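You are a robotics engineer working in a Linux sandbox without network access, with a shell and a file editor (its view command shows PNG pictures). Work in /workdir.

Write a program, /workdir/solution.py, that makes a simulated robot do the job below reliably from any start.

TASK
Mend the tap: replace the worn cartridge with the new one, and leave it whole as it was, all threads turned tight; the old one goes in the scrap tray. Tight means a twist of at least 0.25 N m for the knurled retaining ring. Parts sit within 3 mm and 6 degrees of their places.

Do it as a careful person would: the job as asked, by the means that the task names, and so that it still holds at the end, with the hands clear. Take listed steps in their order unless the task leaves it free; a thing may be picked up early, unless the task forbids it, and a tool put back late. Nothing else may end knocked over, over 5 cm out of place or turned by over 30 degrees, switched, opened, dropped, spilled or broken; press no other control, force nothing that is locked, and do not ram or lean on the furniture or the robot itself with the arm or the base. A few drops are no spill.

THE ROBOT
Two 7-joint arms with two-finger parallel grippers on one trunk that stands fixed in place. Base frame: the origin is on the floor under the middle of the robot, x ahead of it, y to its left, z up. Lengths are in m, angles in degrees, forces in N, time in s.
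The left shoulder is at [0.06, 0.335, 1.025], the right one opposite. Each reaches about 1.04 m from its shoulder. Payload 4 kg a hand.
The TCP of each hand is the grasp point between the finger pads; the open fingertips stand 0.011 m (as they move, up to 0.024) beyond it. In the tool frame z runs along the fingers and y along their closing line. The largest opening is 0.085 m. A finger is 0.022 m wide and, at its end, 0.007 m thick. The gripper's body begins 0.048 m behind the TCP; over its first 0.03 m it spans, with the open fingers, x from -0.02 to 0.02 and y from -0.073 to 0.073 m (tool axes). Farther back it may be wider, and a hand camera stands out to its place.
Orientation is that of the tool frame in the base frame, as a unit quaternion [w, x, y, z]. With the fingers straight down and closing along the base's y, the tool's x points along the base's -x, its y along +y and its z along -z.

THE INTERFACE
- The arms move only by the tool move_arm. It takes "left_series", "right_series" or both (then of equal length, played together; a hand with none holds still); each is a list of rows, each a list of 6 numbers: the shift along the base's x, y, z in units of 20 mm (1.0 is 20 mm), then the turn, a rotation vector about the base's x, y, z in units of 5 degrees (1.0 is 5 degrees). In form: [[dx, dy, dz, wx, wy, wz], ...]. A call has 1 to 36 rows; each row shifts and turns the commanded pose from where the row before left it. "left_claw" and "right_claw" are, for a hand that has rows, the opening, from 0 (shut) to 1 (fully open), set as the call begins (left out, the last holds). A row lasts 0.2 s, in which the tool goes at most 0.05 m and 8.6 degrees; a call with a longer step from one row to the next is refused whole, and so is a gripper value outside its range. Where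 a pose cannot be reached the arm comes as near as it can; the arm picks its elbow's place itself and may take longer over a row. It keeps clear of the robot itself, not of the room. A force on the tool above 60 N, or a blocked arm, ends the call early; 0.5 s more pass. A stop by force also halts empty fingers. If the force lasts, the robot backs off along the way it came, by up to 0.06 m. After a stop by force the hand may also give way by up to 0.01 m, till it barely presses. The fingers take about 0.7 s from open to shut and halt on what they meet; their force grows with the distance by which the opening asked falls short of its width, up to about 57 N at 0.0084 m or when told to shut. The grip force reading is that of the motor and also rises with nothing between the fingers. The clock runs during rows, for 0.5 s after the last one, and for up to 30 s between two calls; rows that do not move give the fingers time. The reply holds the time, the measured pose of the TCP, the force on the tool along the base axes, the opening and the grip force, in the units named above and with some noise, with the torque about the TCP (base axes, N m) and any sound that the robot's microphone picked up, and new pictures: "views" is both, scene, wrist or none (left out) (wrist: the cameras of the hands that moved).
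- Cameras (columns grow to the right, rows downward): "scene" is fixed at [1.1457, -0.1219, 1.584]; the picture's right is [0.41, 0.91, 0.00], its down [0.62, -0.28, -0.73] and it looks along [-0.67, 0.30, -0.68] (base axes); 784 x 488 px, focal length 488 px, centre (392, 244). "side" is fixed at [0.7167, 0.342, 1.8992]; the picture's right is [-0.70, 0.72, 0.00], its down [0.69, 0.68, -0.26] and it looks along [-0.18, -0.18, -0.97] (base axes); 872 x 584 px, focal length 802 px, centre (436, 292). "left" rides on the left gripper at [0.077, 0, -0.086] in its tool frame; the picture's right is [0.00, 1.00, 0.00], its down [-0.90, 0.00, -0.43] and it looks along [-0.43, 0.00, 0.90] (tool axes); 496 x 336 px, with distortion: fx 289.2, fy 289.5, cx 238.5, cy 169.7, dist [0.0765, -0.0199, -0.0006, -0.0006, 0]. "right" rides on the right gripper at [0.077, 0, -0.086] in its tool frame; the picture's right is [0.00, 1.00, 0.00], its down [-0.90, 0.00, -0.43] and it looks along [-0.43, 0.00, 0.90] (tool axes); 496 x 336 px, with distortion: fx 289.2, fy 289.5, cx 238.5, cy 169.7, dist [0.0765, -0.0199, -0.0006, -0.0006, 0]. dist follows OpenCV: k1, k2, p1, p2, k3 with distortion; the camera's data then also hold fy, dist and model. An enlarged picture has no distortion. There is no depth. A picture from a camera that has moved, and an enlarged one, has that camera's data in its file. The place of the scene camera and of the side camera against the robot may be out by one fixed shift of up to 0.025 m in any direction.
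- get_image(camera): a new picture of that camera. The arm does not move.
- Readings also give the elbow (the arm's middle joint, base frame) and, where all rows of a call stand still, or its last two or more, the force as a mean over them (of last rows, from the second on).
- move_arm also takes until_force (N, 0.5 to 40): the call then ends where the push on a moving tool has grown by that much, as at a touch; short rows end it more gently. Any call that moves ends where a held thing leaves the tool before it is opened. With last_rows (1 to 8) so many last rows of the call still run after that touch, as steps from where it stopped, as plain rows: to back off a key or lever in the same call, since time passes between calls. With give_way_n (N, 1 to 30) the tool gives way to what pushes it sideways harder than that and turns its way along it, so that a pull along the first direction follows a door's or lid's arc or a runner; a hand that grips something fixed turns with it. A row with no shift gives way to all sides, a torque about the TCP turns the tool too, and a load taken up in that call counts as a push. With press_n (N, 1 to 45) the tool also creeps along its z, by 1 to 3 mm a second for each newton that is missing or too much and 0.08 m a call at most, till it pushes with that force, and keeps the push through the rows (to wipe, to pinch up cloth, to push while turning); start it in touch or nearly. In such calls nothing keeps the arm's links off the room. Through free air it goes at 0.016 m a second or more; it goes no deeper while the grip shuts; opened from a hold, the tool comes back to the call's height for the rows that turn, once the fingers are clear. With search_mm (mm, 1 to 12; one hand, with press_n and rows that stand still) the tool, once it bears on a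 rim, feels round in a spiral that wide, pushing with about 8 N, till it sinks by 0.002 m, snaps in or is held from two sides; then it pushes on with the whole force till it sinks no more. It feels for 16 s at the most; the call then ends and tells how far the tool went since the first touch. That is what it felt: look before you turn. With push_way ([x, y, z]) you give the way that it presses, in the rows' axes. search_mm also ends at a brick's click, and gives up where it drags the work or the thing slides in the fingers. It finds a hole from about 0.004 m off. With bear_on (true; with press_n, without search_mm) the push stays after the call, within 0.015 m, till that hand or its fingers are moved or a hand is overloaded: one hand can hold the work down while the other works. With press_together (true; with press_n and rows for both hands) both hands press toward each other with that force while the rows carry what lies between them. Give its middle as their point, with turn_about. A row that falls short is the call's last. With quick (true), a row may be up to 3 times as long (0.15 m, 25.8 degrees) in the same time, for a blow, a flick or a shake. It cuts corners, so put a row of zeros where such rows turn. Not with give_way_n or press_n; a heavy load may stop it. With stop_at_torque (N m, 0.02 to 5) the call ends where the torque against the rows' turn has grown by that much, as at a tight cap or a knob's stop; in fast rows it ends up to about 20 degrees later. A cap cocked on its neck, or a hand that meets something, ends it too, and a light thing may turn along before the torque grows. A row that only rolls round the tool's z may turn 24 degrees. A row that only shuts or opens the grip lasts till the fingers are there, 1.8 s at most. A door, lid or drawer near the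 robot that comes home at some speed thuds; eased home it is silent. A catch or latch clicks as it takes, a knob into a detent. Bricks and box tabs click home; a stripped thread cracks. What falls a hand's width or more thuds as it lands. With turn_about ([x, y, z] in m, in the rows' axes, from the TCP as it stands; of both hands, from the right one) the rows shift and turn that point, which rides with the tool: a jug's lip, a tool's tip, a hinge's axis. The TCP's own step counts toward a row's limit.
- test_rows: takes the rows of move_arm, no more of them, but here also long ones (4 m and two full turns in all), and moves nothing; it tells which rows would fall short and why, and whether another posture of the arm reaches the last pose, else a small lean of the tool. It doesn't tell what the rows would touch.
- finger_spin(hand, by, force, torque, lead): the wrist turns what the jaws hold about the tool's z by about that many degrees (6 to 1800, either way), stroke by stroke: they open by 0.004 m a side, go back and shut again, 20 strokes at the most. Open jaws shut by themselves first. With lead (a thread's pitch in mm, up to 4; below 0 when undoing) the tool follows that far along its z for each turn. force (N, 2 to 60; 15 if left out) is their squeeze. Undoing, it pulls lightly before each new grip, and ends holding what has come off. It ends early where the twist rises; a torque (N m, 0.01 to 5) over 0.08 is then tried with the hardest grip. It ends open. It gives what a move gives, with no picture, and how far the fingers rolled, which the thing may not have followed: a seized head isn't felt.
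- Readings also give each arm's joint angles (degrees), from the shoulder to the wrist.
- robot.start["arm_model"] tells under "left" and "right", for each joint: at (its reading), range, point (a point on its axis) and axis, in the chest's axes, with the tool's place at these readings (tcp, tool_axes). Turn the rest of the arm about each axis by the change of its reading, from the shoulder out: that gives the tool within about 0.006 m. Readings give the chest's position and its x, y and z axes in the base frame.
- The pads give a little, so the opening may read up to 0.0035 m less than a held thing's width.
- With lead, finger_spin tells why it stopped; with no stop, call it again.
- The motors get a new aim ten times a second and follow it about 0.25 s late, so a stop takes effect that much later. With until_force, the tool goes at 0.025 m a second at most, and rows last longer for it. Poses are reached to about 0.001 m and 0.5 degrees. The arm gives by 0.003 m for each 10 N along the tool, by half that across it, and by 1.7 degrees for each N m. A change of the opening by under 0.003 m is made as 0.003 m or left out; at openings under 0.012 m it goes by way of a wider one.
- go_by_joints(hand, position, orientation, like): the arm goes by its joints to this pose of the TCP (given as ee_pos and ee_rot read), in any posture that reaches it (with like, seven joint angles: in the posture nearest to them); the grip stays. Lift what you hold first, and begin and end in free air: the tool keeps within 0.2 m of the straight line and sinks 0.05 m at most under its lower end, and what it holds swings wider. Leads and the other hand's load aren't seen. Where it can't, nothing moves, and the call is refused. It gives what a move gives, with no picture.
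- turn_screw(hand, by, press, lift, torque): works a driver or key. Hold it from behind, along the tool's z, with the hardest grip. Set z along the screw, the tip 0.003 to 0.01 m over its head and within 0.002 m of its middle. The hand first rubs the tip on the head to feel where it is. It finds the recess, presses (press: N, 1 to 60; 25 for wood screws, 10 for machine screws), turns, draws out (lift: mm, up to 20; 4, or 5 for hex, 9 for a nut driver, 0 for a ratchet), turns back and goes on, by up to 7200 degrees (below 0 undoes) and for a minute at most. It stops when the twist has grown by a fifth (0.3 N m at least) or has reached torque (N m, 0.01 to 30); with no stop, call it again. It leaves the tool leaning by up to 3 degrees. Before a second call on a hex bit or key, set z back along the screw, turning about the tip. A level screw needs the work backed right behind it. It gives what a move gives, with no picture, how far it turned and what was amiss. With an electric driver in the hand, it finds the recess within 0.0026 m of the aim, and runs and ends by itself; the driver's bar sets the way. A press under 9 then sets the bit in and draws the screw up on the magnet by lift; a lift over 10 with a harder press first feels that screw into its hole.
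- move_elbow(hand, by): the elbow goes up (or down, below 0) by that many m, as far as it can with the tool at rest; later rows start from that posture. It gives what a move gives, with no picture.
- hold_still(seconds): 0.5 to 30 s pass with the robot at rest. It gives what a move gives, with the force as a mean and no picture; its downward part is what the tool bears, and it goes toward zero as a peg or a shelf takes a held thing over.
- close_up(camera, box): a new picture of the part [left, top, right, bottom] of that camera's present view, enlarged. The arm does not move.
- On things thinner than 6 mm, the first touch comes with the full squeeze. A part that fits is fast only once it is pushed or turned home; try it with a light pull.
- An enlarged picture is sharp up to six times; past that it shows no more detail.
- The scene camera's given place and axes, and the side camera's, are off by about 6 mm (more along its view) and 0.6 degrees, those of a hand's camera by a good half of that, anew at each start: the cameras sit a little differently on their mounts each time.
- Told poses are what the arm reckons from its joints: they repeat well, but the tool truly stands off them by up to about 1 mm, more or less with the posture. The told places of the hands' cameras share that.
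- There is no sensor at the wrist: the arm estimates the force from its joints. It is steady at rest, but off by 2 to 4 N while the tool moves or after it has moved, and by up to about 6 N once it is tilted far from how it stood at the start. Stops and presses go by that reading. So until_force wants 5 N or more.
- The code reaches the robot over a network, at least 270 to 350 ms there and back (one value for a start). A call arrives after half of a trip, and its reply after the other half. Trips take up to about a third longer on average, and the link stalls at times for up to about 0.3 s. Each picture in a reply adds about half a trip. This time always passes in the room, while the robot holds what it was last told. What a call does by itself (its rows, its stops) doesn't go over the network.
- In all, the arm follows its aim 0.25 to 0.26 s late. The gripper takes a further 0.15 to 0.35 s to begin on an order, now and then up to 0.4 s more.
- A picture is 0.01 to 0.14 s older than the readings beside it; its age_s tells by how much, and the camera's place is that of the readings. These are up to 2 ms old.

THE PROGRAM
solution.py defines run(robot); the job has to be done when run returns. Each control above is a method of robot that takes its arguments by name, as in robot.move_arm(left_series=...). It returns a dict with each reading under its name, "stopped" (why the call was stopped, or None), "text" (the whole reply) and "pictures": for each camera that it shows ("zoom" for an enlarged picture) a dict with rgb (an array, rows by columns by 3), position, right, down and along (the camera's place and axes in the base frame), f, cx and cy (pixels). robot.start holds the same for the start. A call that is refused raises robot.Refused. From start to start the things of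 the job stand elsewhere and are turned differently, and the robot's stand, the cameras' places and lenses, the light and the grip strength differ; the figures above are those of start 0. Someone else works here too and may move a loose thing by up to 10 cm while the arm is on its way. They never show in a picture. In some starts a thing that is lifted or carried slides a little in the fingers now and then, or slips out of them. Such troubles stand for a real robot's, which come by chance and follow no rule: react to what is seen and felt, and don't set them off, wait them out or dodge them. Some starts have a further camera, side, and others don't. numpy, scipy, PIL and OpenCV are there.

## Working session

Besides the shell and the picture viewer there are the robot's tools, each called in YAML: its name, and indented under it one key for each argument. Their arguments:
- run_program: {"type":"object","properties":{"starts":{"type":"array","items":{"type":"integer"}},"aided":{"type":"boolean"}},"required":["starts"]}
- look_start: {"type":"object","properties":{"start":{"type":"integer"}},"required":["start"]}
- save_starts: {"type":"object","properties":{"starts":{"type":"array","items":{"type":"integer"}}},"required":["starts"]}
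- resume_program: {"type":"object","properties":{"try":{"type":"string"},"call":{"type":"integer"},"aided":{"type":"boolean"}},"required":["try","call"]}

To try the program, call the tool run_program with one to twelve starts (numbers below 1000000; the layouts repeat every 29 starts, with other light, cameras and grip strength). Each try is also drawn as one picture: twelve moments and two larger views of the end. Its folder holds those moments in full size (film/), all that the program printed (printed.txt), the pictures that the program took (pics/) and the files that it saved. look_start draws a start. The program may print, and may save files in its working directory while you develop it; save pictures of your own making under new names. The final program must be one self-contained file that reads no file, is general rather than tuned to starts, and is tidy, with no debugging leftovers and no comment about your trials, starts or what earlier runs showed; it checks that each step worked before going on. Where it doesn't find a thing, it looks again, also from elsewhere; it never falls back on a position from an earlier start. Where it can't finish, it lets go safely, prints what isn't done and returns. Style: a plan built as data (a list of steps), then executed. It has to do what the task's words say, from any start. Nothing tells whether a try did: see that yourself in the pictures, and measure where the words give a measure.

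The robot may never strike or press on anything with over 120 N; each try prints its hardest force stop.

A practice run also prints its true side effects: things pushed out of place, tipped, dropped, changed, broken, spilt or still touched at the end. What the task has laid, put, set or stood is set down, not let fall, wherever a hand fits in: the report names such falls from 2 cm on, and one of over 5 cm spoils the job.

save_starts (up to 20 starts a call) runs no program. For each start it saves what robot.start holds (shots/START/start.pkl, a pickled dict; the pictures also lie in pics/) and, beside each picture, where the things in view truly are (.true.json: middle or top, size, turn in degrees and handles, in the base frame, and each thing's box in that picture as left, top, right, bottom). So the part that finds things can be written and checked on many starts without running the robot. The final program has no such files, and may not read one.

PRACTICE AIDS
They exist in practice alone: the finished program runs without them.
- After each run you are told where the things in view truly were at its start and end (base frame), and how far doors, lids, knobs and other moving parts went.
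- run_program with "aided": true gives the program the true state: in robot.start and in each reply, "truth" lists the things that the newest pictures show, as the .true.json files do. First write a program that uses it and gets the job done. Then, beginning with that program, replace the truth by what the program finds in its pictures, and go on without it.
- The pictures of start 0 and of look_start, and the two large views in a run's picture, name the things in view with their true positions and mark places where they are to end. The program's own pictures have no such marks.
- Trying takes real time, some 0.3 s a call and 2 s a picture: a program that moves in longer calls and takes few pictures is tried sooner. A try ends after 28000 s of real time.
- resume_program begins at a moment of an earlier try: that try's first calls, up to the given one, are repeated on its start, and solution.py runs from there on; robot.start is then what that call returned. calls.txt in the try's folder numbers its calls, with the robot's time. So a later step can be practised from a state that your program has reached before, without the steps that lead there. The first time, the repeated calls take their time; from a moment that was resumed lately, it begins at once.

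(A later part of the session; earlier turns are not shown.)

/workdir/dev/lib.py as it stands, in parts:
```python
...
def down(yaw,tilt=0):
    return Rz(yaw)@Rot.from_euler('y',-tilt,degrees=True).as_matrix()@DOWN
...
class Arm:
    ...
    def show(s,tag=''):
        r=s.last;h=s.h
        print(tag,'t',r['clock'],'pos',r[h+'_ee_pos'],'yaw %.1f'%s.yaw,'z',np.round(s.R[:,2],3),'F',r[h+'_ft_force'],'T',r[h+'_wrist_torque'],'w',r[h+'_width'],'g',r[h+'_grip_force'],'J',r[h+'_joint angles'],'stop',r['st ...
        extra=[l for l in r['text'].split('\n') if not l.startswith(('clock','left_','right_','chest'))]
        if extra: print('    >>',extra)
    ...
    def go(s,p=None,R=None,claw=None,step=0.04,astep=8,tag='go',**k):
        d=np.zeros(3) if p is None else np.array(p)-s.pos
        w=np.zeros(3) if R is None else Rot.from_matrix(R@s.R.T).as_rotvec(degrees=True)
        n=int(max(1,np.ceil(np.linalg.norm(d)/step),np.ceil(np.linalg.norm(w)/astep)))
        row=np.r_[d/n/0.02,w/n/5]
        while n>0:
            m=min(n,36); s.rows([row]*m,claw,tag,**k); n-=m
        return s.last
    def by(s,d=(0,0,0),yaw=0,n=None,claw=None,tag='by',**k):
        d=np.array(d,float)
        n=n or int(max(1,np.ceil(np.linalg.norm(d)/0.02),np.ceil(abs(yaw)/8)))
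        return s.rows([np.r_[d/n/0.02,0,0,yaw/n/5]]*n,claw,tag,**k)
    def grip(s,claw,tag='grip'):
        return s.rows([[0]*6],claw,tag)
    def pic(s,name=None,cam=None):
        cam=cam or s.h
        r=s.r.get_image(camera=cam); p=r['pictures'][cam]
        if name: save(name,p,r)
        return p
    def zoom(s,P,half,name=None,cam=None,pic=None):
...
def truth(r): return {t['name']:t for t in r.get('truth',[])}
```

run_program:
  starts: [8]
  aided: true

```text
start 8: the program ran to its end; ended at 50 s after 37 calls; force stops 0; side effects: mixer tap ring is still touched; picture: runs/003_start8/film.png
truly, at the start (base frame, m): new cartridge middle [0.479, 0.098, 0.885], turned -163.0 degrees; knurled retaining ring middle [0.545, 0.22, 0.962], turned -90.0 degrees; mixer handle middle [0.545, 0.241, 0.991], turned -90.0 degrees; mixer tap scrap top [0.577, -0.049, 0.854], turned -99.0 degrees; scrap tray middle [0.577, -0.049, 0.864], turned -99.0 degrees; mixer tap middle [0.53, 0.271, 0.912], turned -90.0 degrees; vice jaw middle [0.77, -0.121, 0.931], slid to 0.03 (shut 0.0, open 0.06); flat pencil middle [0.681, 0.171, 0.853], turned -82.0 degrees; vice handle middle [0.77, -0.204, 0.925], turned to 1800.0 degrees (shut 0.0, open 3600.0)
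truly, at the end (base frame, m): new cartridge middle [0.479, 0.098, 0.885], turned -163.0 degrees; knurled retaining ring middle [0.545, 0.22, 0.962], turned -79.0 degrees; mixer handle middle [0.543, 0.241, 0.991], turned -83.0 degrees; mixer tap scrap top [0.577, -0.049, 0.854], turned -99.0 degrees; mixer tap middle [0.53, 0.271, 0.912], turned -90.0 degrees; flat pencil middle [0.681, 0.171, 0.853], turned -82.0 degrees; 13 amp plug fuse middle [0.78, 0.16, 0.853], turned -70.0 degrees; handles drawer middle [0.65, 0.263, 0.723], slid to 0.0 (shut 0.0, open 0.359); spotlight with spliced lead middle [0.701, 0.369, 0.88], turned -86.0 degrees; scrap tray middle [0.577, -0.049, 0.864], turned -99.0 degrees; abrasives drawer middle [0.65, 0.263, 0.61], slid to 0.0 (shut 0.0, open 0.359); vice jaw middle [0.77, -0.121, 0.931], slid to 0.03 (shut 0.0, open 0.06); vice handle middle [0.77, -0.204, 0.925], turned to 1800.0 degrees (shut 0.0, open 3600.0); water hammer damper middle [0.49, 0.655, 0.896], turned -90.0 degrees; heat gun middle [0.899, 0.452, 0.879], turned 180.0 degrees
truly, parts that move: vice jaw slides from 0 (shut) to 60 (open) mm: 30 at the start, 30 to 30 on the way, 30 at the end; vice handle turns from 0 (shut) to 3600 (open) degrees: 1800 at the start, 1800 to 1800 on the way, 1800 at the end; handles drawer slides from 0 (shut) to 359 (open) mm: 0 at the start, 0 to 0 on the way, 0 at the end; appliance tester switch turns from 0 (shut) to 24 (open) degrees: -0 at the start, -0 to -0 on the way, -0 at the end; appliance test button slides from 0 (shut) to 4 (open) mm: -0 at the start, -0 to -0 on the way, -0 at the end; abrasives drawer slides from 0 (shut) to 359 (open) mm: 0 at the start, 0 to 0 on the way, 0 at the end
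 64.4, 75.4, 70.6, 117.5, 175.7] stop None
    >> ['left hand out of reach, approached as far as the arm can: row 1 (row 1: joint 6, 7 at its end (1 is at the shoulder); short by 0.009 m and 0.0 degrees)', "left joints allow a turn about the tool's z of: [0.0, -360.0]"]
zoom znohandle [186, 94, 312, 221] (331, 496, 3) {'position': array([0.4966, 0.2807, 1.1409]), 'right': array([0.86  , 0.5099, 0.0226]), 'down': array([ 0.4448, -0.7704,  0.4569]), 'along': array([ 0.2503, -0.3828, -0.8892]), 'f': 757.0, 'cx': 220.7, 'cy': 196.8, 'age_s': 0.091}
zoom scene_nohandle [452, 309, 513, 370] (488, 784, 3) {'position': array([0.9192, 0.0845, 1.6855]), 'right': array([0.0408, 0.9992, 0.    ]), 'down': array([ 0.7992, -0.0326, -0.6002]), 'along': array([-0.5997,  0.0245, -0.7999]), 'f': 4870.9, 'cx': -332.0, 'cy': -520.0, 'age_s': 0.106}
go t 38.2 pos [0.545, 0.2203, 0.9743] yaw -59.3 z [ 0.036 -0.014 -0.999] F [-0.2, -1.6, 1.0] T [0.15, -0.28, 0.1] w 0.0684 g 0.1 J [152.9, -67.7, 74.2, 85.7, 69.6, 104.7, 174.9] stop None
    >> ["left joints allow a turn about the tool's z of: [0.0, -360.0]"]
spin t 48.7 pos [0.545, 0.2208, 0.9757] yaw -49.3 z [ 0.025 -0.012 -1.   ] F [-1.1, -1.2, 0.7] T [0.18, -0.25, 0.01] w 0.0508 g 32.5 J [152.7, -66.5, 75.9, 85.0, 68.1, 103.6, 165.8] stop it has come off its thread and is still held
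    >> ['fingers rolled: -10.0', 'strokes: 2', 'stopped: it has come off its thread and is still held']
clock: 48.7
left_ee_pos: [0.545, 0.2208, 0.9757]
left_ee_rot: [0.014, 0.417, 0.909, 0.0]
left_ft_force: [-1.1, -1.2, 0.7]
left_wrist_torque: [0.18, -0.25, 0.01]
left_width: 0.0508
left_grip_force: 32.5
left_joint angles: [152.7, -66.5, 75.9, 85.0, 68.1, 103.6, 165.8]
left_elbow: [0.4052, 0.497, 1.1991]
right_ee_pos: [0.46, -0.0125, 1.1629]
right_ee_rot: [0.001, 0.0, 1.0, 0.0]
right_ft_force: [0.5, 0.2, -0.7]
right_wrist_torque: [-0.01, 0.08, -0.02]
right_width: 0.0853
right_grip_force: 0.1
right_joint angles: [35.4, 29.7, -6.5, 45.5, 3.3, 104.9, 139.7]
right_elbow: [0.232, -0.214, 1.391]
chest position: [0.0001, -0.0001, 1.0249]
chest axes: [[1.0, 0.0, 0.0], [0.0, 1.0, 0.0], [0.0, 0.0, 1.0]]
fingers rolled: -10.0
strokes: 2
stopped: it has come off its thread and is still held
   TRUE  new cartridge [0.479, 0.098, 0.885] [0.035, 0.035, 0.071] -163.0 0 [0.85, 0.921]
   TRUE  knurled retaining ring [0.545, 0.22, 0.962] [0.051, 0.051, 0.02] -79.0 0 [0.952, 0.972]
   TRUE  mixer handle [0.543, 0.241, 0.991] [0.082, 0.04, 0.034] -83.0 0 [0.974, 1.008]
```

```bash
cd /workdir; cut -c1-260 runs/003_start8/printed.txt | head -75
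```

```text
go t 3.1 pos [0.4611, 0.2267, 1.1315] yaw -60.9 z [ 0.003 -0.002 -1.   ] F [0.2, -0.6, -0.3] T [0.04, 0.0, 0.1] w 0.0853 g 0.0 J [150.9, -51.7, 65.2, 76.6, 53.6, 117.4, 175.4] stop None
    >> ['left hand out of reach, approached as far as the arm can: row 9 (row 9: joint 6, 7 at its end (1 is at the shoulder); short by 0.022 m and 7.0 degrees)', "left joints allow a turn about the tool's z of: [0.0, -360.0]"]
go t 4.5 pos [0.4625, 0.226, 1.1265] yaw -61.6 z [ 0.005 -0.003 -1.   ] F [-1.1, 1.0, -0.5] T [-0.17, -0.14, 0.28] w 0.0644 g 0.1 J [151.0, -52.1, 65.3, 77.3, 53.9, 116.9, 175.8] stop None
    >> ['left hand out of reach, approached as far as the arm can: row 1 (row 1: joint 6, 7 at its end (1 is at the shoulder); short by 0.034 m and 7.0 degrees)', "left joints allow a turn about the tool's z of: [0.0, -360.0]"]
grip t 6.3 pos [0.4624, 0.226, 1.1266] yaw -61.6 z [ 0.005 -0.003 -1.   ] F [-1.3, 1.0, -0.4] T [-0.18, -0.15, 0.28] w 0.0 g 25.7 J [151.0, -52.1, 65.3, 77.3, 53.9, 116.9, 175.8] stop None
    >> ["left joints allow a turn about the tool's z of: [0.0, -360.0]"]
pull t 7.8 pos [0.4625, 0.2261, 1.1282] yaw -61.6 z [ 0.005 -0.003 -1.   ] F [-1.3, -0.6, -0.5] T [0.02, -0.21, 0.22] w 0.0 g 26.9 J [151.0, -52.0, 65.3, 77.0, 53.9, 117.1, 175.9] stop None
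    >> ["left joints allow a turn about the tool's z of: [0.0, -360.0]"]
pull t 8.9 pos [0.4622, 0.226, 1.1297] yaw -61.6 z [ 0.005 -0.003 -1.   ] F [-2.2, -1.2, 0.2] T [0.13, -0.37, 0.14] w 0.0 g 27.1 J [151.0, -51.8, 65.2, 76.9, 53.8, 117.2, 175.9] stop None
    >> ["left joints allow a turn about the tool's z of: [0.0, -360.0]"]
pull t 10.1 pos [0.4615, 0.2254, 1.1315] yaw -61.3 z [ 0.01  -0.003 -1.   ] F [-0.4, -1.2, -0.3] T [0.04, -0.2, 0.14] w 0.0 g 26.8 J [151.0, -51.5, 65.1, 76.8, 53.8, 117.2, 175.6] stop None
    >> ["left joints allow a turn about the tool's z of: [0.0, -360.0]"]
pull t 11.1 pos [0.4616, 0.2254, 1.1313] yaw -61.3 z [ 0.01  -0.003 -1.   ] F [-0.3, -1.1, -0.2] T [0.05, -0.19, 0.14] w 0.0 g 26.2 J [151.0, -51.5, 65.1, 76.8, 53.8, 117.2, 175.6] stop None
    >> ['left hand out of reach, approached as far as the arm can: row 1 (row 1: joint 6, 7 at its end (1 is at the shoulder); short by 0.004 m and 0.0 degrees)', "left joints allow a turn about the tool's z of: [0.0, -360.0]"]
pull t 12.1 pos [0.4611, 0.2253, 1.1327] yaw -61.3 z [ 0.01  -0.003 -1.   ] F [-0.3, -2.1, -1.4] T [0.23, -0.2, 0.17] w 0.0 g 26.3 J [151.0, -51.4, 65.1, 76.6, 53.7, 117.3, 175.7] stop None
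    >> ["left joints allow a turn about the tool's z of: [0.0, -360.0]"]
pull t 13.2 pos [0.46, 0.2257, 1.1349] yaw -61.3 z [ 0.01  -0.003 -1.   ] F [0.3, -0.9, -1.9] T [0.12, -0.02, 0.09] w 0.0 g 26.5 J [151.0, -51.2, 65.0, 76.5, 53.5, 117.5, 175.7] stop None
    >> ["left joints allow a turn about the tool's z of: [0.0, -360.0]"]
pull t 14.3 pos [0.4601, 0.2251, 1.1363] yaw -61.3 z [ 0.01  -0.003 -1.   ] F [-1.0, 0.2, -1.4] T [-0.07, -0.22, 0.09] w 0.0 g 26.8 J [151.1, -51.1, 65.0, 76.1, 53.5, 117.6, 175.8] stop None
    >> ["left joints allow a turn about the tool's z of: [0.0, -360.0]"]
pull t 15.3 pos [0.4601, 0.2251, 1.1363] yaw -61.3 z [ 0.01  -0.003 -1.   ] F [-1.0, 0.1, -1.3] T [-0.06, -0.2, 0.09] w 0.0 g 26.3 J [151.1, -51.1, 65.0, 76.1, 53.5, 117.6, 175.8] stop None
    >> ['left hand out of reach, approached as far as the arm can: row 1 (row 1: joint 6, 7 at its end (1 is at the shoulder); short by 0.004 m and 0.0 degrees)', "left joints allow a turn about the tool's z of: [0.0, -360.0]"]
pull t 16.3 pos [0.4593, 0.2253, 1.1378] yaw -60.9 z [ 0.017 -0.003 -1.   ] F [0.2, -1.7, -2.0] T [0.16, -0.04, 0.03] w 0.0 g 26.2 J [150.9, -50.8, 64.8, 76.4, 53.4, 117.5, 175.4] stop None
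    >> ["left joints allow a turn about the tool's z of: [0.0, -360.0]"]
pull t 17.5 pos [0.4591, 0.2241, 1.1396] yaw -60.9 z [ 0.016 -0.005 -1.   ] F [0.5, -1.2, -1.8] T [0.1, 0.0, -0.05] w 0.0 g 26.9 J [151.1, -50.6, 64.9, 75.9, 53.4, 117.7, 175.5] stop None
    >> ["left joints allow a turn about the tool's z of: [0.0, -360.0]"]
pull t 18.6 pos [0.459, 0.224, 1.1408] yaw -60.9 z [ 0.016 -0.005 -1.   ] F [-0.2, -1.0, -0.6] T [0.05, -0.14, -0.04] w 0.0 g 26.6 J [151.1, -50.5, 64.9, 75.8, 53.3, 117.8, 175.5] stop None
    >> ["left joints allow a turn about the tool's z of: [0.0, -360.0]"]
pull t 19.6 pos [0.459, 0.224, 1.1407] yaw -60.9 z [ 0.014 -0.004 -1.   ] F [0.0, -1.0, -0.6] T [0.06, -0.13, -0.04] w 0.0 g 26.5 J [151.1, -50.5, 64.9, 75.8, 53.3, 117.8, 175.5] stop None
    >> ['left hand out of reach, approached as far as the arm can: row 1 (row 1: joint 6, 7 at its end (1 is at the shoulder); short by 0.004 m and 0.0 degrees)', "left joints allow a turn about the tool's z of: [0.0, -360.0]"]
by t 20.6 pos [0.4567, 0.2237, 1.1471] yaw -60.4 z [ 0.022 -0.013 -1.   ] F [-0.4, -0.5, -2.7] T [0.02, -0.22, -0.14] w 0.0 g 26.7 J [150.6, -49.9, 64.2, 75.5, 53.0, 117.7, 175.1] stop None
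    >> ['left hand out of reach, approached as far as the arm can: row 1 (row 1: joint 6, 7 at its end (1 is at the shoulder); short by 0.009 m and 0.0 degrees)', "left joints allow a turn about the tool's z of: [0.0, -360.0]"]
   TRUE  new cartridge [0.479, 0.098, 0.885] [0.035, 0.035, 0.071] -163.0 0 [0.85, 0.921]
   TRUE  knurled retaining ring [0.545, 0.22, 0.962] [0.051, 0.051, 0.02] -90.0 0 [0.952, 0.972]
   TRUE  mixer handle [0.545, 0.241, 0.991] [0.082, 0.04, 0.034] -90.0 0 [0.974, 1.008]
zoom scene_hup [438, 285, 531, 379] (488, 784, 3) {'position': array([0.9192, 0.0845, 1.6855]), 'right': array([0.0408, 0.9992, 0.    ]), 'down': array([ 0.7992, -0.0326, -0.6002]), 'along': array([-0.5997,  0.0245, -0.7999]), 'f': 3160.9, 'cx': -88.2, 'cy': -
go t 24.2 pos [0.4647, 0.222, 1.1415] yaw -60.5 z [ 0.022 -0.013 -1.   ] F [0.2, 0.7, -0.9] T [-0.14, -0.08, -0.03] w 0.0 g 26.9 J [151.4, -50.6, 65.1, 75.0, 54.0, 117.4, 175.8] stop None
    >> ['left hand out of reach, approached as far as the arm can: row 1 (row 1: joint 6, 7 at its end (1 is at the shoulder); short by 0.029 m and 0.0 degrees)', "left joints allow a turn about the tool's z of: [0.0, -360.0]"]
go t 25.8 pos [0.5382, 0.213, 1.0478] yaw -60.0 z [ 0.024 -0.014 -1.   ] F [-0.1, 0.0, -0.1] T [-0.08, -0.16, 0.07] w 0.0 g 26.8 J [158.0, -66.1, 64.2, 76.4, 71.1, 117.5, 175.4] stop None
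    >> ['left hand out of reach, approached as far as the arm can: row 4 (row 4: joint 6, 7 at its end (1 is at the shoulder); short by 0.024 m and 0.0 degrees)', "left joints allow a turn about the tool's z of: [0.0, -360.0]"]
by t 28.3 pos [0.5378, 0.2134, 1.0333] yaw -59.9 z [ 0.025 -0.012 -1.   ] F [0.7, 0.3, 0.3] T [0.07, -0.17, 0.05] w 0.0 g 26.3 J [156.5, -65.8, 67.2, 78.7, 69.5, 114.0, 175.4] stop stopped in row 9 (left hand): the force on the tool changed by as much as was a
    >> ["left joints allow a turn about the tool's z of: [0.0, -360.0]", "stopped in row 9 (left hand): the force on the tool changed by as much as was asked; the commanded pose now lies on the row's line, as far along as the tool got"]
grip t 30.1 pos [0.5378, 0.2132, 1.0334] yaw -59.9 z [ 0.025 -0.012 -1.   ] F [0.8, -0.3, -0.1] T [0.12, -0.13, 0.04] w 0.0684 g 0.1 J [156.5, -65.8, 67.2, 78.7, 69.5, 114.0, 175.4] stop None
    >> ["left joints allow a turn about the tool's z of: [0.0, -360.0]"]
by t 31.3 pos [0.5364, 0.2127, 1.0587] yaw -59.9 z [ 0.033 -0.015 -0.999] F [-0.2, -0.4, -1.5] T [0.05, -0.1, -0.07] w 0.0684 g 0.0 J [157.8, -64.7, 64.1, 75.8, 70.4, 117.6, 175.6] stop None
    >> ['left hand out of reach, approached as far as the arm can: row 2 (row 2: joint 6, 7 at its end (1 is at the shoulder); short by 0.01 m and 0.0 degrees)', "left joints allow a turn about the tool's z of: [0.0, -360.0]"]
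   TRUE  new cartridge [0.479, 0.098, 0.885] [0.035, 0.035, 0.071] -163.0 0 [0.85, 0.921]
   TRUE  knurled retaining ring [0.545, 0.22, 0.962] [0.051, 0.051, 0.02] -90.0 0 [0.952, 0.972]
   TRUE  mixer handle [0.545, 0.241, 0.991] [0.082, 0.04, 0.034] -90.0 0 [0.974, 1.008]
go t 34.0 pos [0.538, 0.2116, 1.0581] yaw -59.3 z [ 0.033 -0.014 -0.999] F [-0.2, -0.1, -1.5] T [0.02, -0.12, 0.05] w 0.0684 g 0.0 J [158.0, -64.7, 64.4, 75.4, 70.5, 117.5, 175.3] stop None
    >> ['left hand out of reach, approached as far as the arm can: row 1 (row 1: joint 6, 7 at its end (1 is at the shoulder); short by 0.03 m and 0.0 degrees)', "left joints allow a turn about the tool's z of: [0.0, -360.0]"]
go t 35.0 pos [0.5391, 0.2141, 1.058] yaw -59.3 z [ 0.033 -0.014 -0.999] F [-0.5, 0.1, -0.2] T [0.03, -0.27, 0.04] w 0.0684 g 0.0 J [157.7, -64.8, 64.4, 75.4, 70.6, 117.5, 175.7] stop None
    >> ['left hand out of reach, approached as far as the arm can: row 1 (row 1: joint 6, 7 at its end (1 is at the shoulder); short by 0.009 m and 0.0 degrees)', "left joints allow a turn about the tool's z of: [0.0, -360.0]"]
zoom znohandle [186, 94, 312, 221] (331, 496, 3) {'position': array([0.4966, 0.2807, 1.1409]), 'right': array([0.86  , 0.5099, 0.0226]), 'down': array([ 0.4448, -0.7704,  0.4569]), 'along': array([ 0.2503, -0.3828, -0.8892]), 'f': 757.0, 'cx': 220.7, 'cy': 196
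zoom scene_nohandle [452, 309, 513, 370] (488, 784, 3) {'position': array([0.9192, 0.0845, 1.6855]), 'right': array([0.0408, 0.9992, 0.    ]), 'down': array([ 0.7992, -0.0326, -0.6002]), 'along': array([-0.5997,  0.0245, -0.7999]), 'f': 4870.9, 'cx': -332.0, '
go t 38.2 pos [0.545, 0.2203, 0.9743] yaw -59.3 z [ 0.036 -0.014 -0.999] F [-0.2, -1.6, 1.0] T [0.15, -0.28, 0.1] w 0.0684 g 0.1 J [152.9, -67.7, 74.2, 85.7, 69.6, 104.7, 174.9] stop None
    >> ["left joints allow a turn about the tool's z of: [0.0, -360.0]"]
spin t 48.7 pos [0.545, 0.2208, 0.9757] yaw -49.3 z [ 0.025 -0.012 -1.   ] F [-1.1, -1.2, 0.7] T [0.18, -0.25, 0.01] w 0.0508 g 32.5 J [152.7, -66.5, 75.9, 85.0, 68.1, 103.6, 165.8] stop it has come off its thread and is still held
    >> ['fingers rolled: -10.0', 'strokes: 2', 'stopped: it has come off its thread and is still held']
clock: 48.7
left_ee_pos: [0.545, 0.2208, 0.9757]
left_ee_rot: [0.014, 0.417, 0.909, 0.0]
left_ft_force: [-1.1, -1.2, 0.7]
left_wrist_torque: [0.18, -0.25, 0.01]
left_width: 0.0508
left_grip_force: 32.5
left_joint angles: [152.7, -66.5, 75.9, 85.0, 68.1, 103.6, 165.8]
left_elbow: [0.4052, 0.497, 1.1991]
right_ee_pos: [0.46, -0.0125, 1.1629]
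right_ee_rot: [0.001, 0.0, 1.0, 0.0]
right_ft_force: [0.5, 0.2, -0.7]
right_wrist_torque: [-0.01, 0.08, -0.02]
right_width: 0.0853
right_grip_force: 0.1
right_joint angles: [35.4, 29.7, -6.5, 45.5, 3.3, 104.9, 139.7]
```

View /workdir/runs/003_start8/film.png

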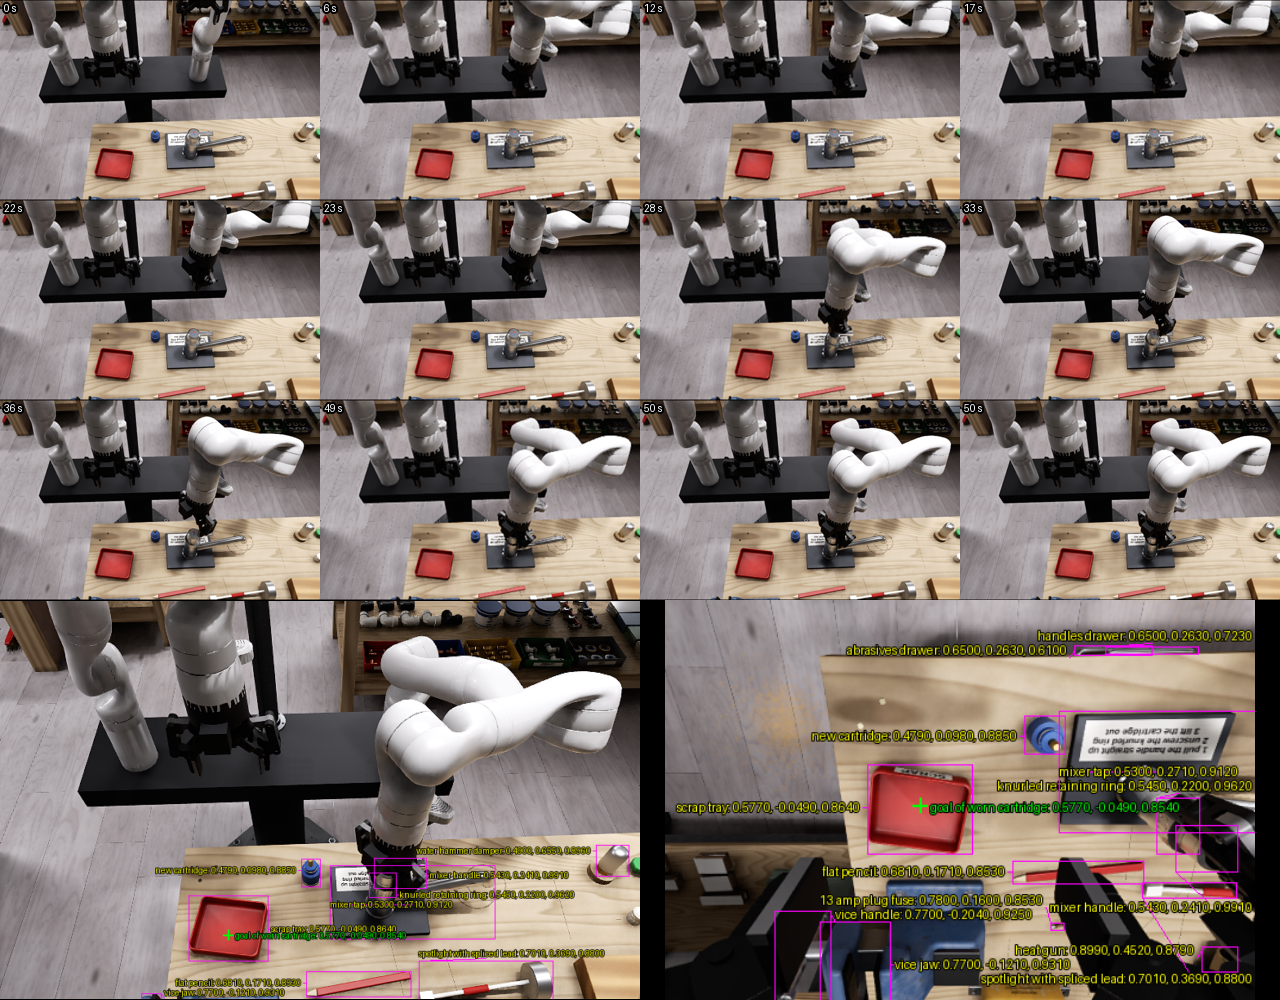

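```bash
cd /workdir; cat > dev/kin.py <<'E'
class Kin:
    """Kinematics of one arm, from the robot's own model."""
    def __init__(s,start,hand):
        m=start['arm_model'][hand]
        C=np.array(start['chest axes'],float).T; c=np.array(start['chest position'],float)
        s.at=np.array(m['at'],float); s.lim=np.array(m['range'],float)
        s.pt=np.array(m['point'])@C.T+c
        ax=np.array(m['axis'])@C.T; s.ax=ax/np.linalg.norm(ax,axis=1)[:,None]
        s.tcp=C@np.array(m['tcp'])+c
        s.R0=Rot.from_matrix(C@np.array(m['tool_axes']).T).as_matrix()
    def fk(s,q):
        Rs=Rot.from_rotvec(s.ax*np.radians(np.asarray(q)-s.at)[:,None]).as_matrix()
        R=np.eye(3); t=np.zeros(3); P=np.zeros((7,3)); A=np.zeros((7,3))
        for i in range(7):
            P[i]=R@s.pt[i]+t; A[i]=R@s.ax[i]
            t=t+R@(s.pt[i]-Rs[i]@s.pt[i]); R=R@Rs[i]
        return R@s.tcp+t,R@s.R0,P,A
    def ik(s,p,R,q0,margin=3,n=60):
        q=np.array(q0,float); lo,hi=s.lim[:,0]+margin,s.lim[:,1]-margin
        for _ in range(n):
            pp,RR,P,A=s.fk(q)
            e=np.r_[p-pp,0.3*Rot.from_matrix(R@RR.T).as_rotvec()]
            if np.linalg.norm(e)<3e-4: return q
            J=np.r_[np.cross(A,pp-P).T,0.3*A.T]
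            for _ in range(2):
                dq=np.degrees(J.T@np.linalg.solve(J@J.T+1e-4*np.eye(6),e))
                bad=((q<=lo)&(dq<0))|((q>=hi)&(dq>0))
                if not bad.any(): break
                J[:,bad]=0
            q=np.clip(q+dq*min(1,20/np.abs(dq).max()),lo,hi)
        return None
E
cat > /tmp/k1.py <<'E'
exec(open('/workdir/dev/lib.py').read()); exec(open('/workdir/dev/kin.py').read())
np.set_printoptions(precision=3,suppress=True,linewidth=200)
for i in range(20):
    s=pickle.load(open(f'/workdir/shots/{i}/start.pkl','rb'))
    print(i,s['left_joint angles'],s['right_joint angles'], s['left_ee_rot'], s['right_ee_rot'])
s=pickle.load(open(f'/workdir/shots/8/start.pkl','rb'))
K=Kin(s,'left')
print(K.fk([152.7, -66.5, 75.9, 85.0, 68.1, 103.6, 165.8])[:2])
for h in ('left','right'):
    K=Kin(s,h); p,R,P,A=K.fk(np.zeros(7)); print(h,p,R,P,A,sep='\n')
E
python3 /tmp/k1.py
```

```text
0 [-5.1, -0.8, 10.7, 79.0, 0.1, 101.7, -164.2] [33.8, 27.6, -5.9, 48.8, 2.6, 103.9, 141.2] [0.0, 0.0, 1.0, 0.0] [-0.003, 0.002, 1.0, 0.001]
1 [50.3, -6.3, 23.3, 73.7, 2.7, 112.1, 153.9] [36.1, 29.6, -5.2, 45.4, 2.7, 105.1, 140.1] [0.0, 0.001, 1.0, 0.0] [0.0, 0.0, 1.0, 0.0]
2 [40.2, 28.2, 5.7, 47.5, -2.7, 104.4, 144.2] [95.3, -15.6, 65.8, 76.6, 15.1, 109.3, 154.9] [0.001, 0.0, 1.0, 0.001] [0.0, 0.0, 1.0, 0.0]
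3 [31.8, 5.1, -1.9, 79.6, 0.1, 95.4, 146.2] [34.4, 6.1, 0.0, 78.5, 0.0, 95.4, 145.6] [0.0, -0.001, 1.0, -0.001] [-0.001, 0.0, 1.0, 0.0]
4 [19.7, 4.8, -14.8, 80.2, 1.2, 95.1, 145.7] [32.4, 5.0, -1.2, 79.7, 0.2, 95.2, 146.4] [0.0, 0.0, 1.0, 0.0] [0.001, -0.001, 1.0, 0.0]
5 [128.2, -31.0, 69.2, 79.1, 30.6, 109.9, 129.6] [38.8, 12.0, -0.6, 71.5, 0.2, 96.6, 140.6] [-0.001, 0.003, 1.0, -0.001] [0.0, 0.0, 1.0, -0.001]
6 [62.7, 19.0, 96.0, 81.6, -19.2, 99.9, -149.8] [47.6, 23.9, 3.1, 41.7, -1.4, 114.4, 134.7] [0.0, 0.0, 1.0, 0.0] [0.0, 0.0, 1.0, 0.0]
7 [25.7, -2.0, 0.1, 71.4, 0.0, 110.3, 154.6] [34.9, 7.6, -1.1, 76.6, 0.2, 95.6, 144.1] [0.002, 0.002, 1.0, -0.001] [0.001, -0.001, 1.0, 0.0]
8 [73.2, -11.1, 38.5, 77.6, 7.5, 111.0, 147.6] [35.5, 29.7, -6.5, 45.5, 3.3, 104.9, 139.7] [0.0, 0.002, 1.0, 0.002] [0.001, 0.0, 1.0, 0.0]
9 [37.6, 30.6, -3.4, 43.8, 1.8, 105.7, 140.0] [-1.7, 0.7, 10.4, 84.4, -0.1, 95.0, -167.9] [-0.001, 0.0, 1.0, 0.001] [0.0, 0.001, 1.0, 0.0]
10 [41.1, 31.1, 3.7, 42.6, -2.0, 106.3, 141.5] [-123.7, -18.3, -85.0, 81.5, -18.5, 99.6, -144.3] [0.001, -0.001, 1.0, -0.001] [0.001, 0.0, 1.0, 0.0]
11 [47.4, -4.8, 20.1, 77.8, 1.8, 106.7, 153.1] [35.2, 8.3, -1.4, 75.9, 0.2, 95.8, 143.5] [0.001, -0.001, 1.0, 0.001] [0.0, 0.0, 1.0, 0.0]
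12 [104.9, -28.1, 74.4, 83.5, 27.8, 102.9, 154.3] [38.3, 30.3, -1.6, 44.2, 0.9, 105.6, 140.6] [0.002, 0.0, 1.0, 0.0] [0.0, -0.001, 1.0, 0.0]
13 [43.2, 39.3, -4.6, 28.1, 3.2, 112.7, 134.5] [-3.1, 0.0, 10.1, 85.0, -0.1, 95.0, -166.7] [0.0, 0.0, 1.0, 0.001] [0.001, -0.001, 1.0, 0.0]
14 [34.7, 11.5, -5.3, 72.1, 1.2, 96.5, 140.3] [-30.7, 14.6, -64.7, 76.6, 13.3, 96.9, 148.4] [0.0, 0.0, 1.0, 0.002] [0.0, 0.0, 1.0, 0.0]
15 [59.8, -7.9, 47.5, 79.1, 5.9, 106.0, 169.2] [39.3, 30.9, -0.3, 43.1, 0.1, 106.0, 140.4] [0.001, 0.001, 1.0, -0.001] [0.0, 0.001, 1.0, 0.0]
16 [38.8, -3.7, 11.8, 82.2, 0.8, 101.5, 153.2] [30.3, 8.6, -7.4, 75.7, 1.0, 95.7, 142.5] [0.0, 0.001, 1.0, 0.0] [0.0, -0.001, 1.0, 0.001]
17 [36.6, 6.6, 1.9, 77.9, -0.2, 95.4, 145.3] [32.6, 6.0, -1.9, 78.7, 0.2, 95.4, 145.5] [0.001, 0.0, 1.0, 0.0] [0.0, 0.0, 1.0, 0.0]
18 [58.9, 17.9, 85.0, 78.4, -18.1, 99.3, -157.1] [31.6, 25.1, -6.0, 52.8, 2.6, 102.2, 143.4] [0.001, 0.001, 1.0, 0.001] [0.001, 0.002, 1.0, 0.0]
19 [37.7, 29.0, -0.6, 46.3, 0.3, 104.7, 141.8] [65.6, 18.1, 101.8, 83.9, -17.9, 99.5, -146.2] [0.0, -0.001, 1.0, 0.0] [0.0, 0.0, 1.0, 0.0]
(array([0.545, 0.221, 0.976]), array([[-0.653,  0.757,  0.027],
       [ 0.757,  0.653, -0.012],
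       [-0.027,  0.013, -1.   ]]))
left
[0.06  0.329 2.069]
[[-1. -0.  0.]
 [ 0. -1. -0.]
 [ 0. -0.  1.]]
[[0.06  0.33  0.896]
 [0.06  0.335 1.025]
 [0.06  0.342 1.235]
 [0.06  0.335 1.446]
 [0.06  0.329 1.654]
 [0.06  0.329 1.76 ]
 [0.06  0.329 1.927]]
[[ 0.  0. -1.]
 [ 0.  1.  0.]
 [-0. -0.  1.]
 [ 0.  1.  0.]
 [-0. -0.  1.]
 [ 0.  1.  0.]
 [-0. -0.  1.]]
right
[ 0.06  -0.329  2.07 ]
[[-1. -0. -0.]
 [ 0. -1.  0.]
 [-0.  0.  1.]]
[[ 0.06  -0.33   0.896]
 [ 0.06  -0.335  1.025]
 [ 0.06  -0.342  1.235]
 [ 0.06  -0.336  1.446]
 [ 0.06  -0.329  1.654]
 [ 0.06  -0.329  1.76 ]
 [ 0.06  -0.329  1.927]]
[[ 0.  0.  1.]
 [ 0.  1.  0.]
 [-0.  0. -1.]
 [ 0.  1. -0.]
 [ 0. -0. -1.]
 [ 0.  1. -0.]
 [ 0. -0. -1.]]
```

```bash
cd /workdir; cat >> dev/kin.py <<'E'
def wrap(a): return (a+180)%360-180
def posture(K,p,R):
    """Elbow-up posture in the plane through the shoulder."""
    sh=K.fk(np.zeros(7))[2][1]; A=K.fk(np.zeros(7))[3]
    w=np.array(p)-0.31*R[:,2]
    az=np.degrees(np.arctan2(w[1]-sh[1],w[0]-sh[0])); yaw=np.degrees(np.arctan2(-R[0,1],R[1,1]))
    s1=np.sign(A[0][2]); s7=np.sign(A[6][2])
    q0=np.array([s1*az,30,0,60,0,90,np.clip(wrap(180-s7*(yaw-az)),-165,165)])
    return K.ik(np.array(p,float),R,q0)
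def jgo(a,p,R):
    K=Kin(a.r.start if 'arm_model' in a.r.start else pickle.load(open('/workdir/shots/0/start.pkl','rb')),a.h)
    q=posture(K,p,R); print('posture',q)
    x=Rot.from_matrix(R).as_quat()
    a.last=a.r.go_by_joints(hand=a.h,position=[float(v) for v in p],orientation=[float(x[3]),float(x[0]),float(x[1]),float(x[2])],like=[float(v) for v in q]); a.show('jgo')
def tr(a,tag=''):
    r=a.r.move_arm(**{a.h+'_series':[[0]*6]},views='both')
    for n,t in truth(r).items():
        if any(k in n for k in('cartridge','ring','mixer handle')): print('   TRUE',tag,n,t.get('centre'),t.get('size'),t.get('yaw'),t.get('tilt'),t.get('foot_top_z'))
E
sed -i "s/if not l.startswith(('clock','left_','right_','chest'))/if not l.startswith(('clock','left_','right_','chest','left joints allow','right joints allow'))/; s/        print('zoom',name.*$/        pass/" dev/lib.py
cat > dev/e2.py <<'E'
def run(robot):
    T=truth(robot.start)
    a=Arm(robot,'left')
    ring=np.array(T['knurled retaining ring']['centre']); x,y=ring[:2]
    jgo(a,[x,y,1.10],down(90))
    a.go([x,y,1.000],down(90),claw=0.75)
    a.grip(0); a.pic('hgrip')
    for i in range(10): a.by([0,0,0.002],tag='pull')
    a.by([0,0,0.03]); a.pic('hup'); tr(a)
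    a.zoom([x,y,0.99],0.06,'scene_hup',cam='scene')
    a.go([x-0.06,y+0.16,1.05]); a.go([x-0.06,y+0.16,0.89])
    a.by([0,0,-0.025],until_force=6,n=10); a.grip(0.8); a.by([0,0,0.09]); p=a.pic('hdown'); tr(a)
    a.go([x-0.06,y+0.16,1.06]); a.go([x,y,1.06]); p=a.pic('nohandle'); a.zoom([x,y,0.975],0.04,'znohandle',pic=p)
    a.zoom([x,y,0.97],0.04,'scene_nohandle',cam='scene')
    a.go([x,y,0.975],claw=0.8)
    a.last=robot.finger_spin(hand='left',by=-180,force=30,lead=-1.5); a.show('spin'); tr(a)
E
cat dev/lib.py dev/kin.py dev/e2.py > solution.py
```

```text
(no output)
```

run_program:
  starts: [8]
  aided: true

```text
start 8: the program ran to its end; ended at 55 s after 35 calls; force stops 0; side effects: none; picture: runs/004_start8/film.png
truly, at the start (base frame, m): new cartridge middle [0.479, 0.098, 0.885], turned -163.0 degrees; knurled retaining ring middle [0.545, 0.22, 0.962], turned -90.0 degrees; mixer handle middle [0.545, 0.241, 0.991], turned -90.0 degrees; mixer tap scrap top [0.577, -0.049, 0.854], turned -99.0 degrees; scrap tray middle [0.577, -0.049, 0.864], turned -99.0 degrees; mixer tap middle [0.53, 0.271, 0.912], turned -90.0 degrees; vice jaw middle [0.77, -0.121, 0.931], slid to 0.03 (shut 0.0, open 0.06); flat pencil middle [0.681, 0.171, 0.853], turned -82.0 degrees; vice handle middle [0.77, -0.204, 0.925], turned to 1800.0 degrees (shut 0.0, open 3600.0)
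truly, at the end (base frame, m): new cartridge middle [0.479, 0.098, 0.885], turned -163.0 degrees; knurled retaining ring middle [0.544, 0.223, 0.962], turned 84.0 degrees; mixer handle middle [0.479, 0.394, 0.867], turned -83.0 degrees; worn cartridge middle [0.544, 0.223, 0.963], turned -94.0 degrees; mixer tap scrap top [0.577, -0.049, 0.854], turned -99.0 degrees; mixer tap middle [0.533, 0.275, 0.912], turned -94.0 degrees; flat pencil middle [0.681, 0.171, 0.853], turned -82.0 degrees; 13 amp plug fuse middle [0.78, 0.16, 0.853], turned -70.0 degrees; handles drawer middle [0.65, 0.263, 0.723], slid to 0.0 (shut 0.0, open 0.359); spotlight with spliced lead middle [0.701, 0.369, 0.88], turned -86.0 degrees; scrap tray middle [0.577, -0.049, 0.864], turned -99.0 degrees; abrasives drawer middle [0.65, 0.263, 0.61], slid to 0.0 (shut 0.0, open 0.359); vice jaw middle [0.77, -0.121, 0.931], slid to 0.03 (shut 0.0, open 0.06); vice handle middle [0.77, -0.204, 0.925], turned to 1800.0 degrees (shut 0.0, open 3600.0); water hammer damper middle [0.49, 0.655, 0.896], turned -90.0 degrees; heat gun middle [0.899, 0.452, 0.879], turned 180.0 degrees
truly, parts that move: vice jaw slides from 0 (shut) to 60 (open) mm: 30 at the start, 30 to 30 on the way, 30 at the end; vice handle turns from 0 (shut) to 3600 (open) degrees: 1800 at the start, 1800 to 1800 on the way, 1800 at the end; handles drawer slides from 0 (shut) to 359 (open) mm: 0 at the start, 0 to 0 on the way, 0 at the end; abrasives drawer slides from 0 (shut) to 359 (open) mm: 0 at the start, 0 to 0 on the way, 0 at the end
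.5, 13.1] T [0.32, -1.96, 0.37] w 0.04 g 32.4 J [-6.3, 24.0, 1.6, 106.7, -1.6, 46.5, 98.5] stop None
by t 28.5 pos [0.482, 0.3819, 0.8925] yaw 90.5 z [ 0.052 -0.004 -0.999] F [0.3, -0.8, -1.4] T [0.24, -0.15, 0.08] w 0.04 g 32.9 J [-6.6, 24.2, 1.4, 107.0, -1.7, 45.9, 98.5] stop stopped in row 3 (left hand): the force on the tool changed by as much as was asked; the commanded pose now lies on the row's line, as far along as the tool got
    >> ["stopped in row 3 (left hand): the force on the tool changed by as much as was asked; the commanded pose now lies on the row's line, as far along as the tool got"]
grip t 30.1 pos [0.4783, 0.3818, 0.8909] yaw 90.5 z [ 0.051 -0.003 -0.999] F [-6.2, -0.2, -2.7] T [0.18, -0.38, 0.14] w 0.0673 g 0.1 J [-6.6, 24.0, 1.4, 107.7, -1.7, 45.4, 98.6] stop None
by t 32.1 pos [0.4823, 0.3816, 0.9838] yaw 90.6 z [ 0.054 -0.003 -0.999] F [-0.8, -1.5, -1.4] T [0.14, -0.28, 0.05] w 0.068 g 0.2 J [-6.8, 17.2, 1.1, 98.0, -1.0, 61.7, 97.7] stop None
   TRUE  new cartridge [0.479, 0.098, 0.885] [0.035, 0.035, 0.071] -163.0 0 [0.85, 0.921]
   TRUE  knurled retaining ring [0.544, 0.223, 0.962] [0.051, 0.051, 0.02] -94.0 0 [0.952, 0.972]
   TRUE  mixer handle [0.479, 0.394, 0.867] [0.082, 0.04, 0.034] -83.0 0 [0.85, 0.884]
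   TRUE  worn cartridge [0.544, 0.223, 0.963] [0.035, 0.035, 0.071] -94.0 0 [0.928, 0.999]
go t 34.9 pos [0.4849, 0.3798, 1.06] yaw 90.7 z [ 0.057 -0.003 -0.998] F [0.2, 1.7, -1.6] T [-0.19, -0.15, -0.01] w 0.068 g 0.0 J [-6.6, 14.1, 0.8, 87.6, -0.8, 75.1, 97.0] stop None
go t 37.5 pos [0.5448, 0.2209, 1.0594] yaw 90.7 z [ 0.054 -0.003 -0.999] F [-1.5, 0.2, -0.3] T [0.04, -0.25, 0.14] w 0.068 g 0.0 J [10.3, 23.8, -4.1, 73.9, 2.3, 79.3, 75.0] stop None
go t 41.4 pos [0.5451, 0.2189, 0.9751] yaw 90.7 z [ 0.054 -0.003 -0.999] F [-0.1, 0.0, -0.3] T [0.04, -0.08, 0.06] w 0.068 g 0.2 J [11.6, 26.8, -2.3, 85.0, 1.8, 65.2, 75.1] stop None
spin t 53.7 pos [0.5431, 0.2262, 0.9754] yaw -89.3 z [ 0.038 -0.001 -0.999] F [1.1, -1.3, -0.1] T [0.36, 0.03, 0.07] w 0.0641 g 0.0 J [35.7, 29.6, 37.3, 85.5, -18.7, 69.0, -86.5] stop None
    >> ['fingers rolled: -180.0', 'strokes: 2']
   TRUE  new cartridge [0.479, 0.098, 0.885] [0.035, 0.035, 0.071] -163.0 0 [0.85, 0.921]
   TRUE  knurled retaining ring [0.544, 0.223, 0.962] [0.051, 0.051, 0.02] 84.0 0 [0.952, 0.972]
   TRUE  mixer handle [0.479, 0.394, 0.867] [0.082, 0.04, 0.034] -83.0 0 [0.85, 0.884]
   TRUE  worn cartridge [0.544, 0.223, 0.963] [0.035, 0.035, 0.071] -94.0 0 [0.928, 0.999]
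```

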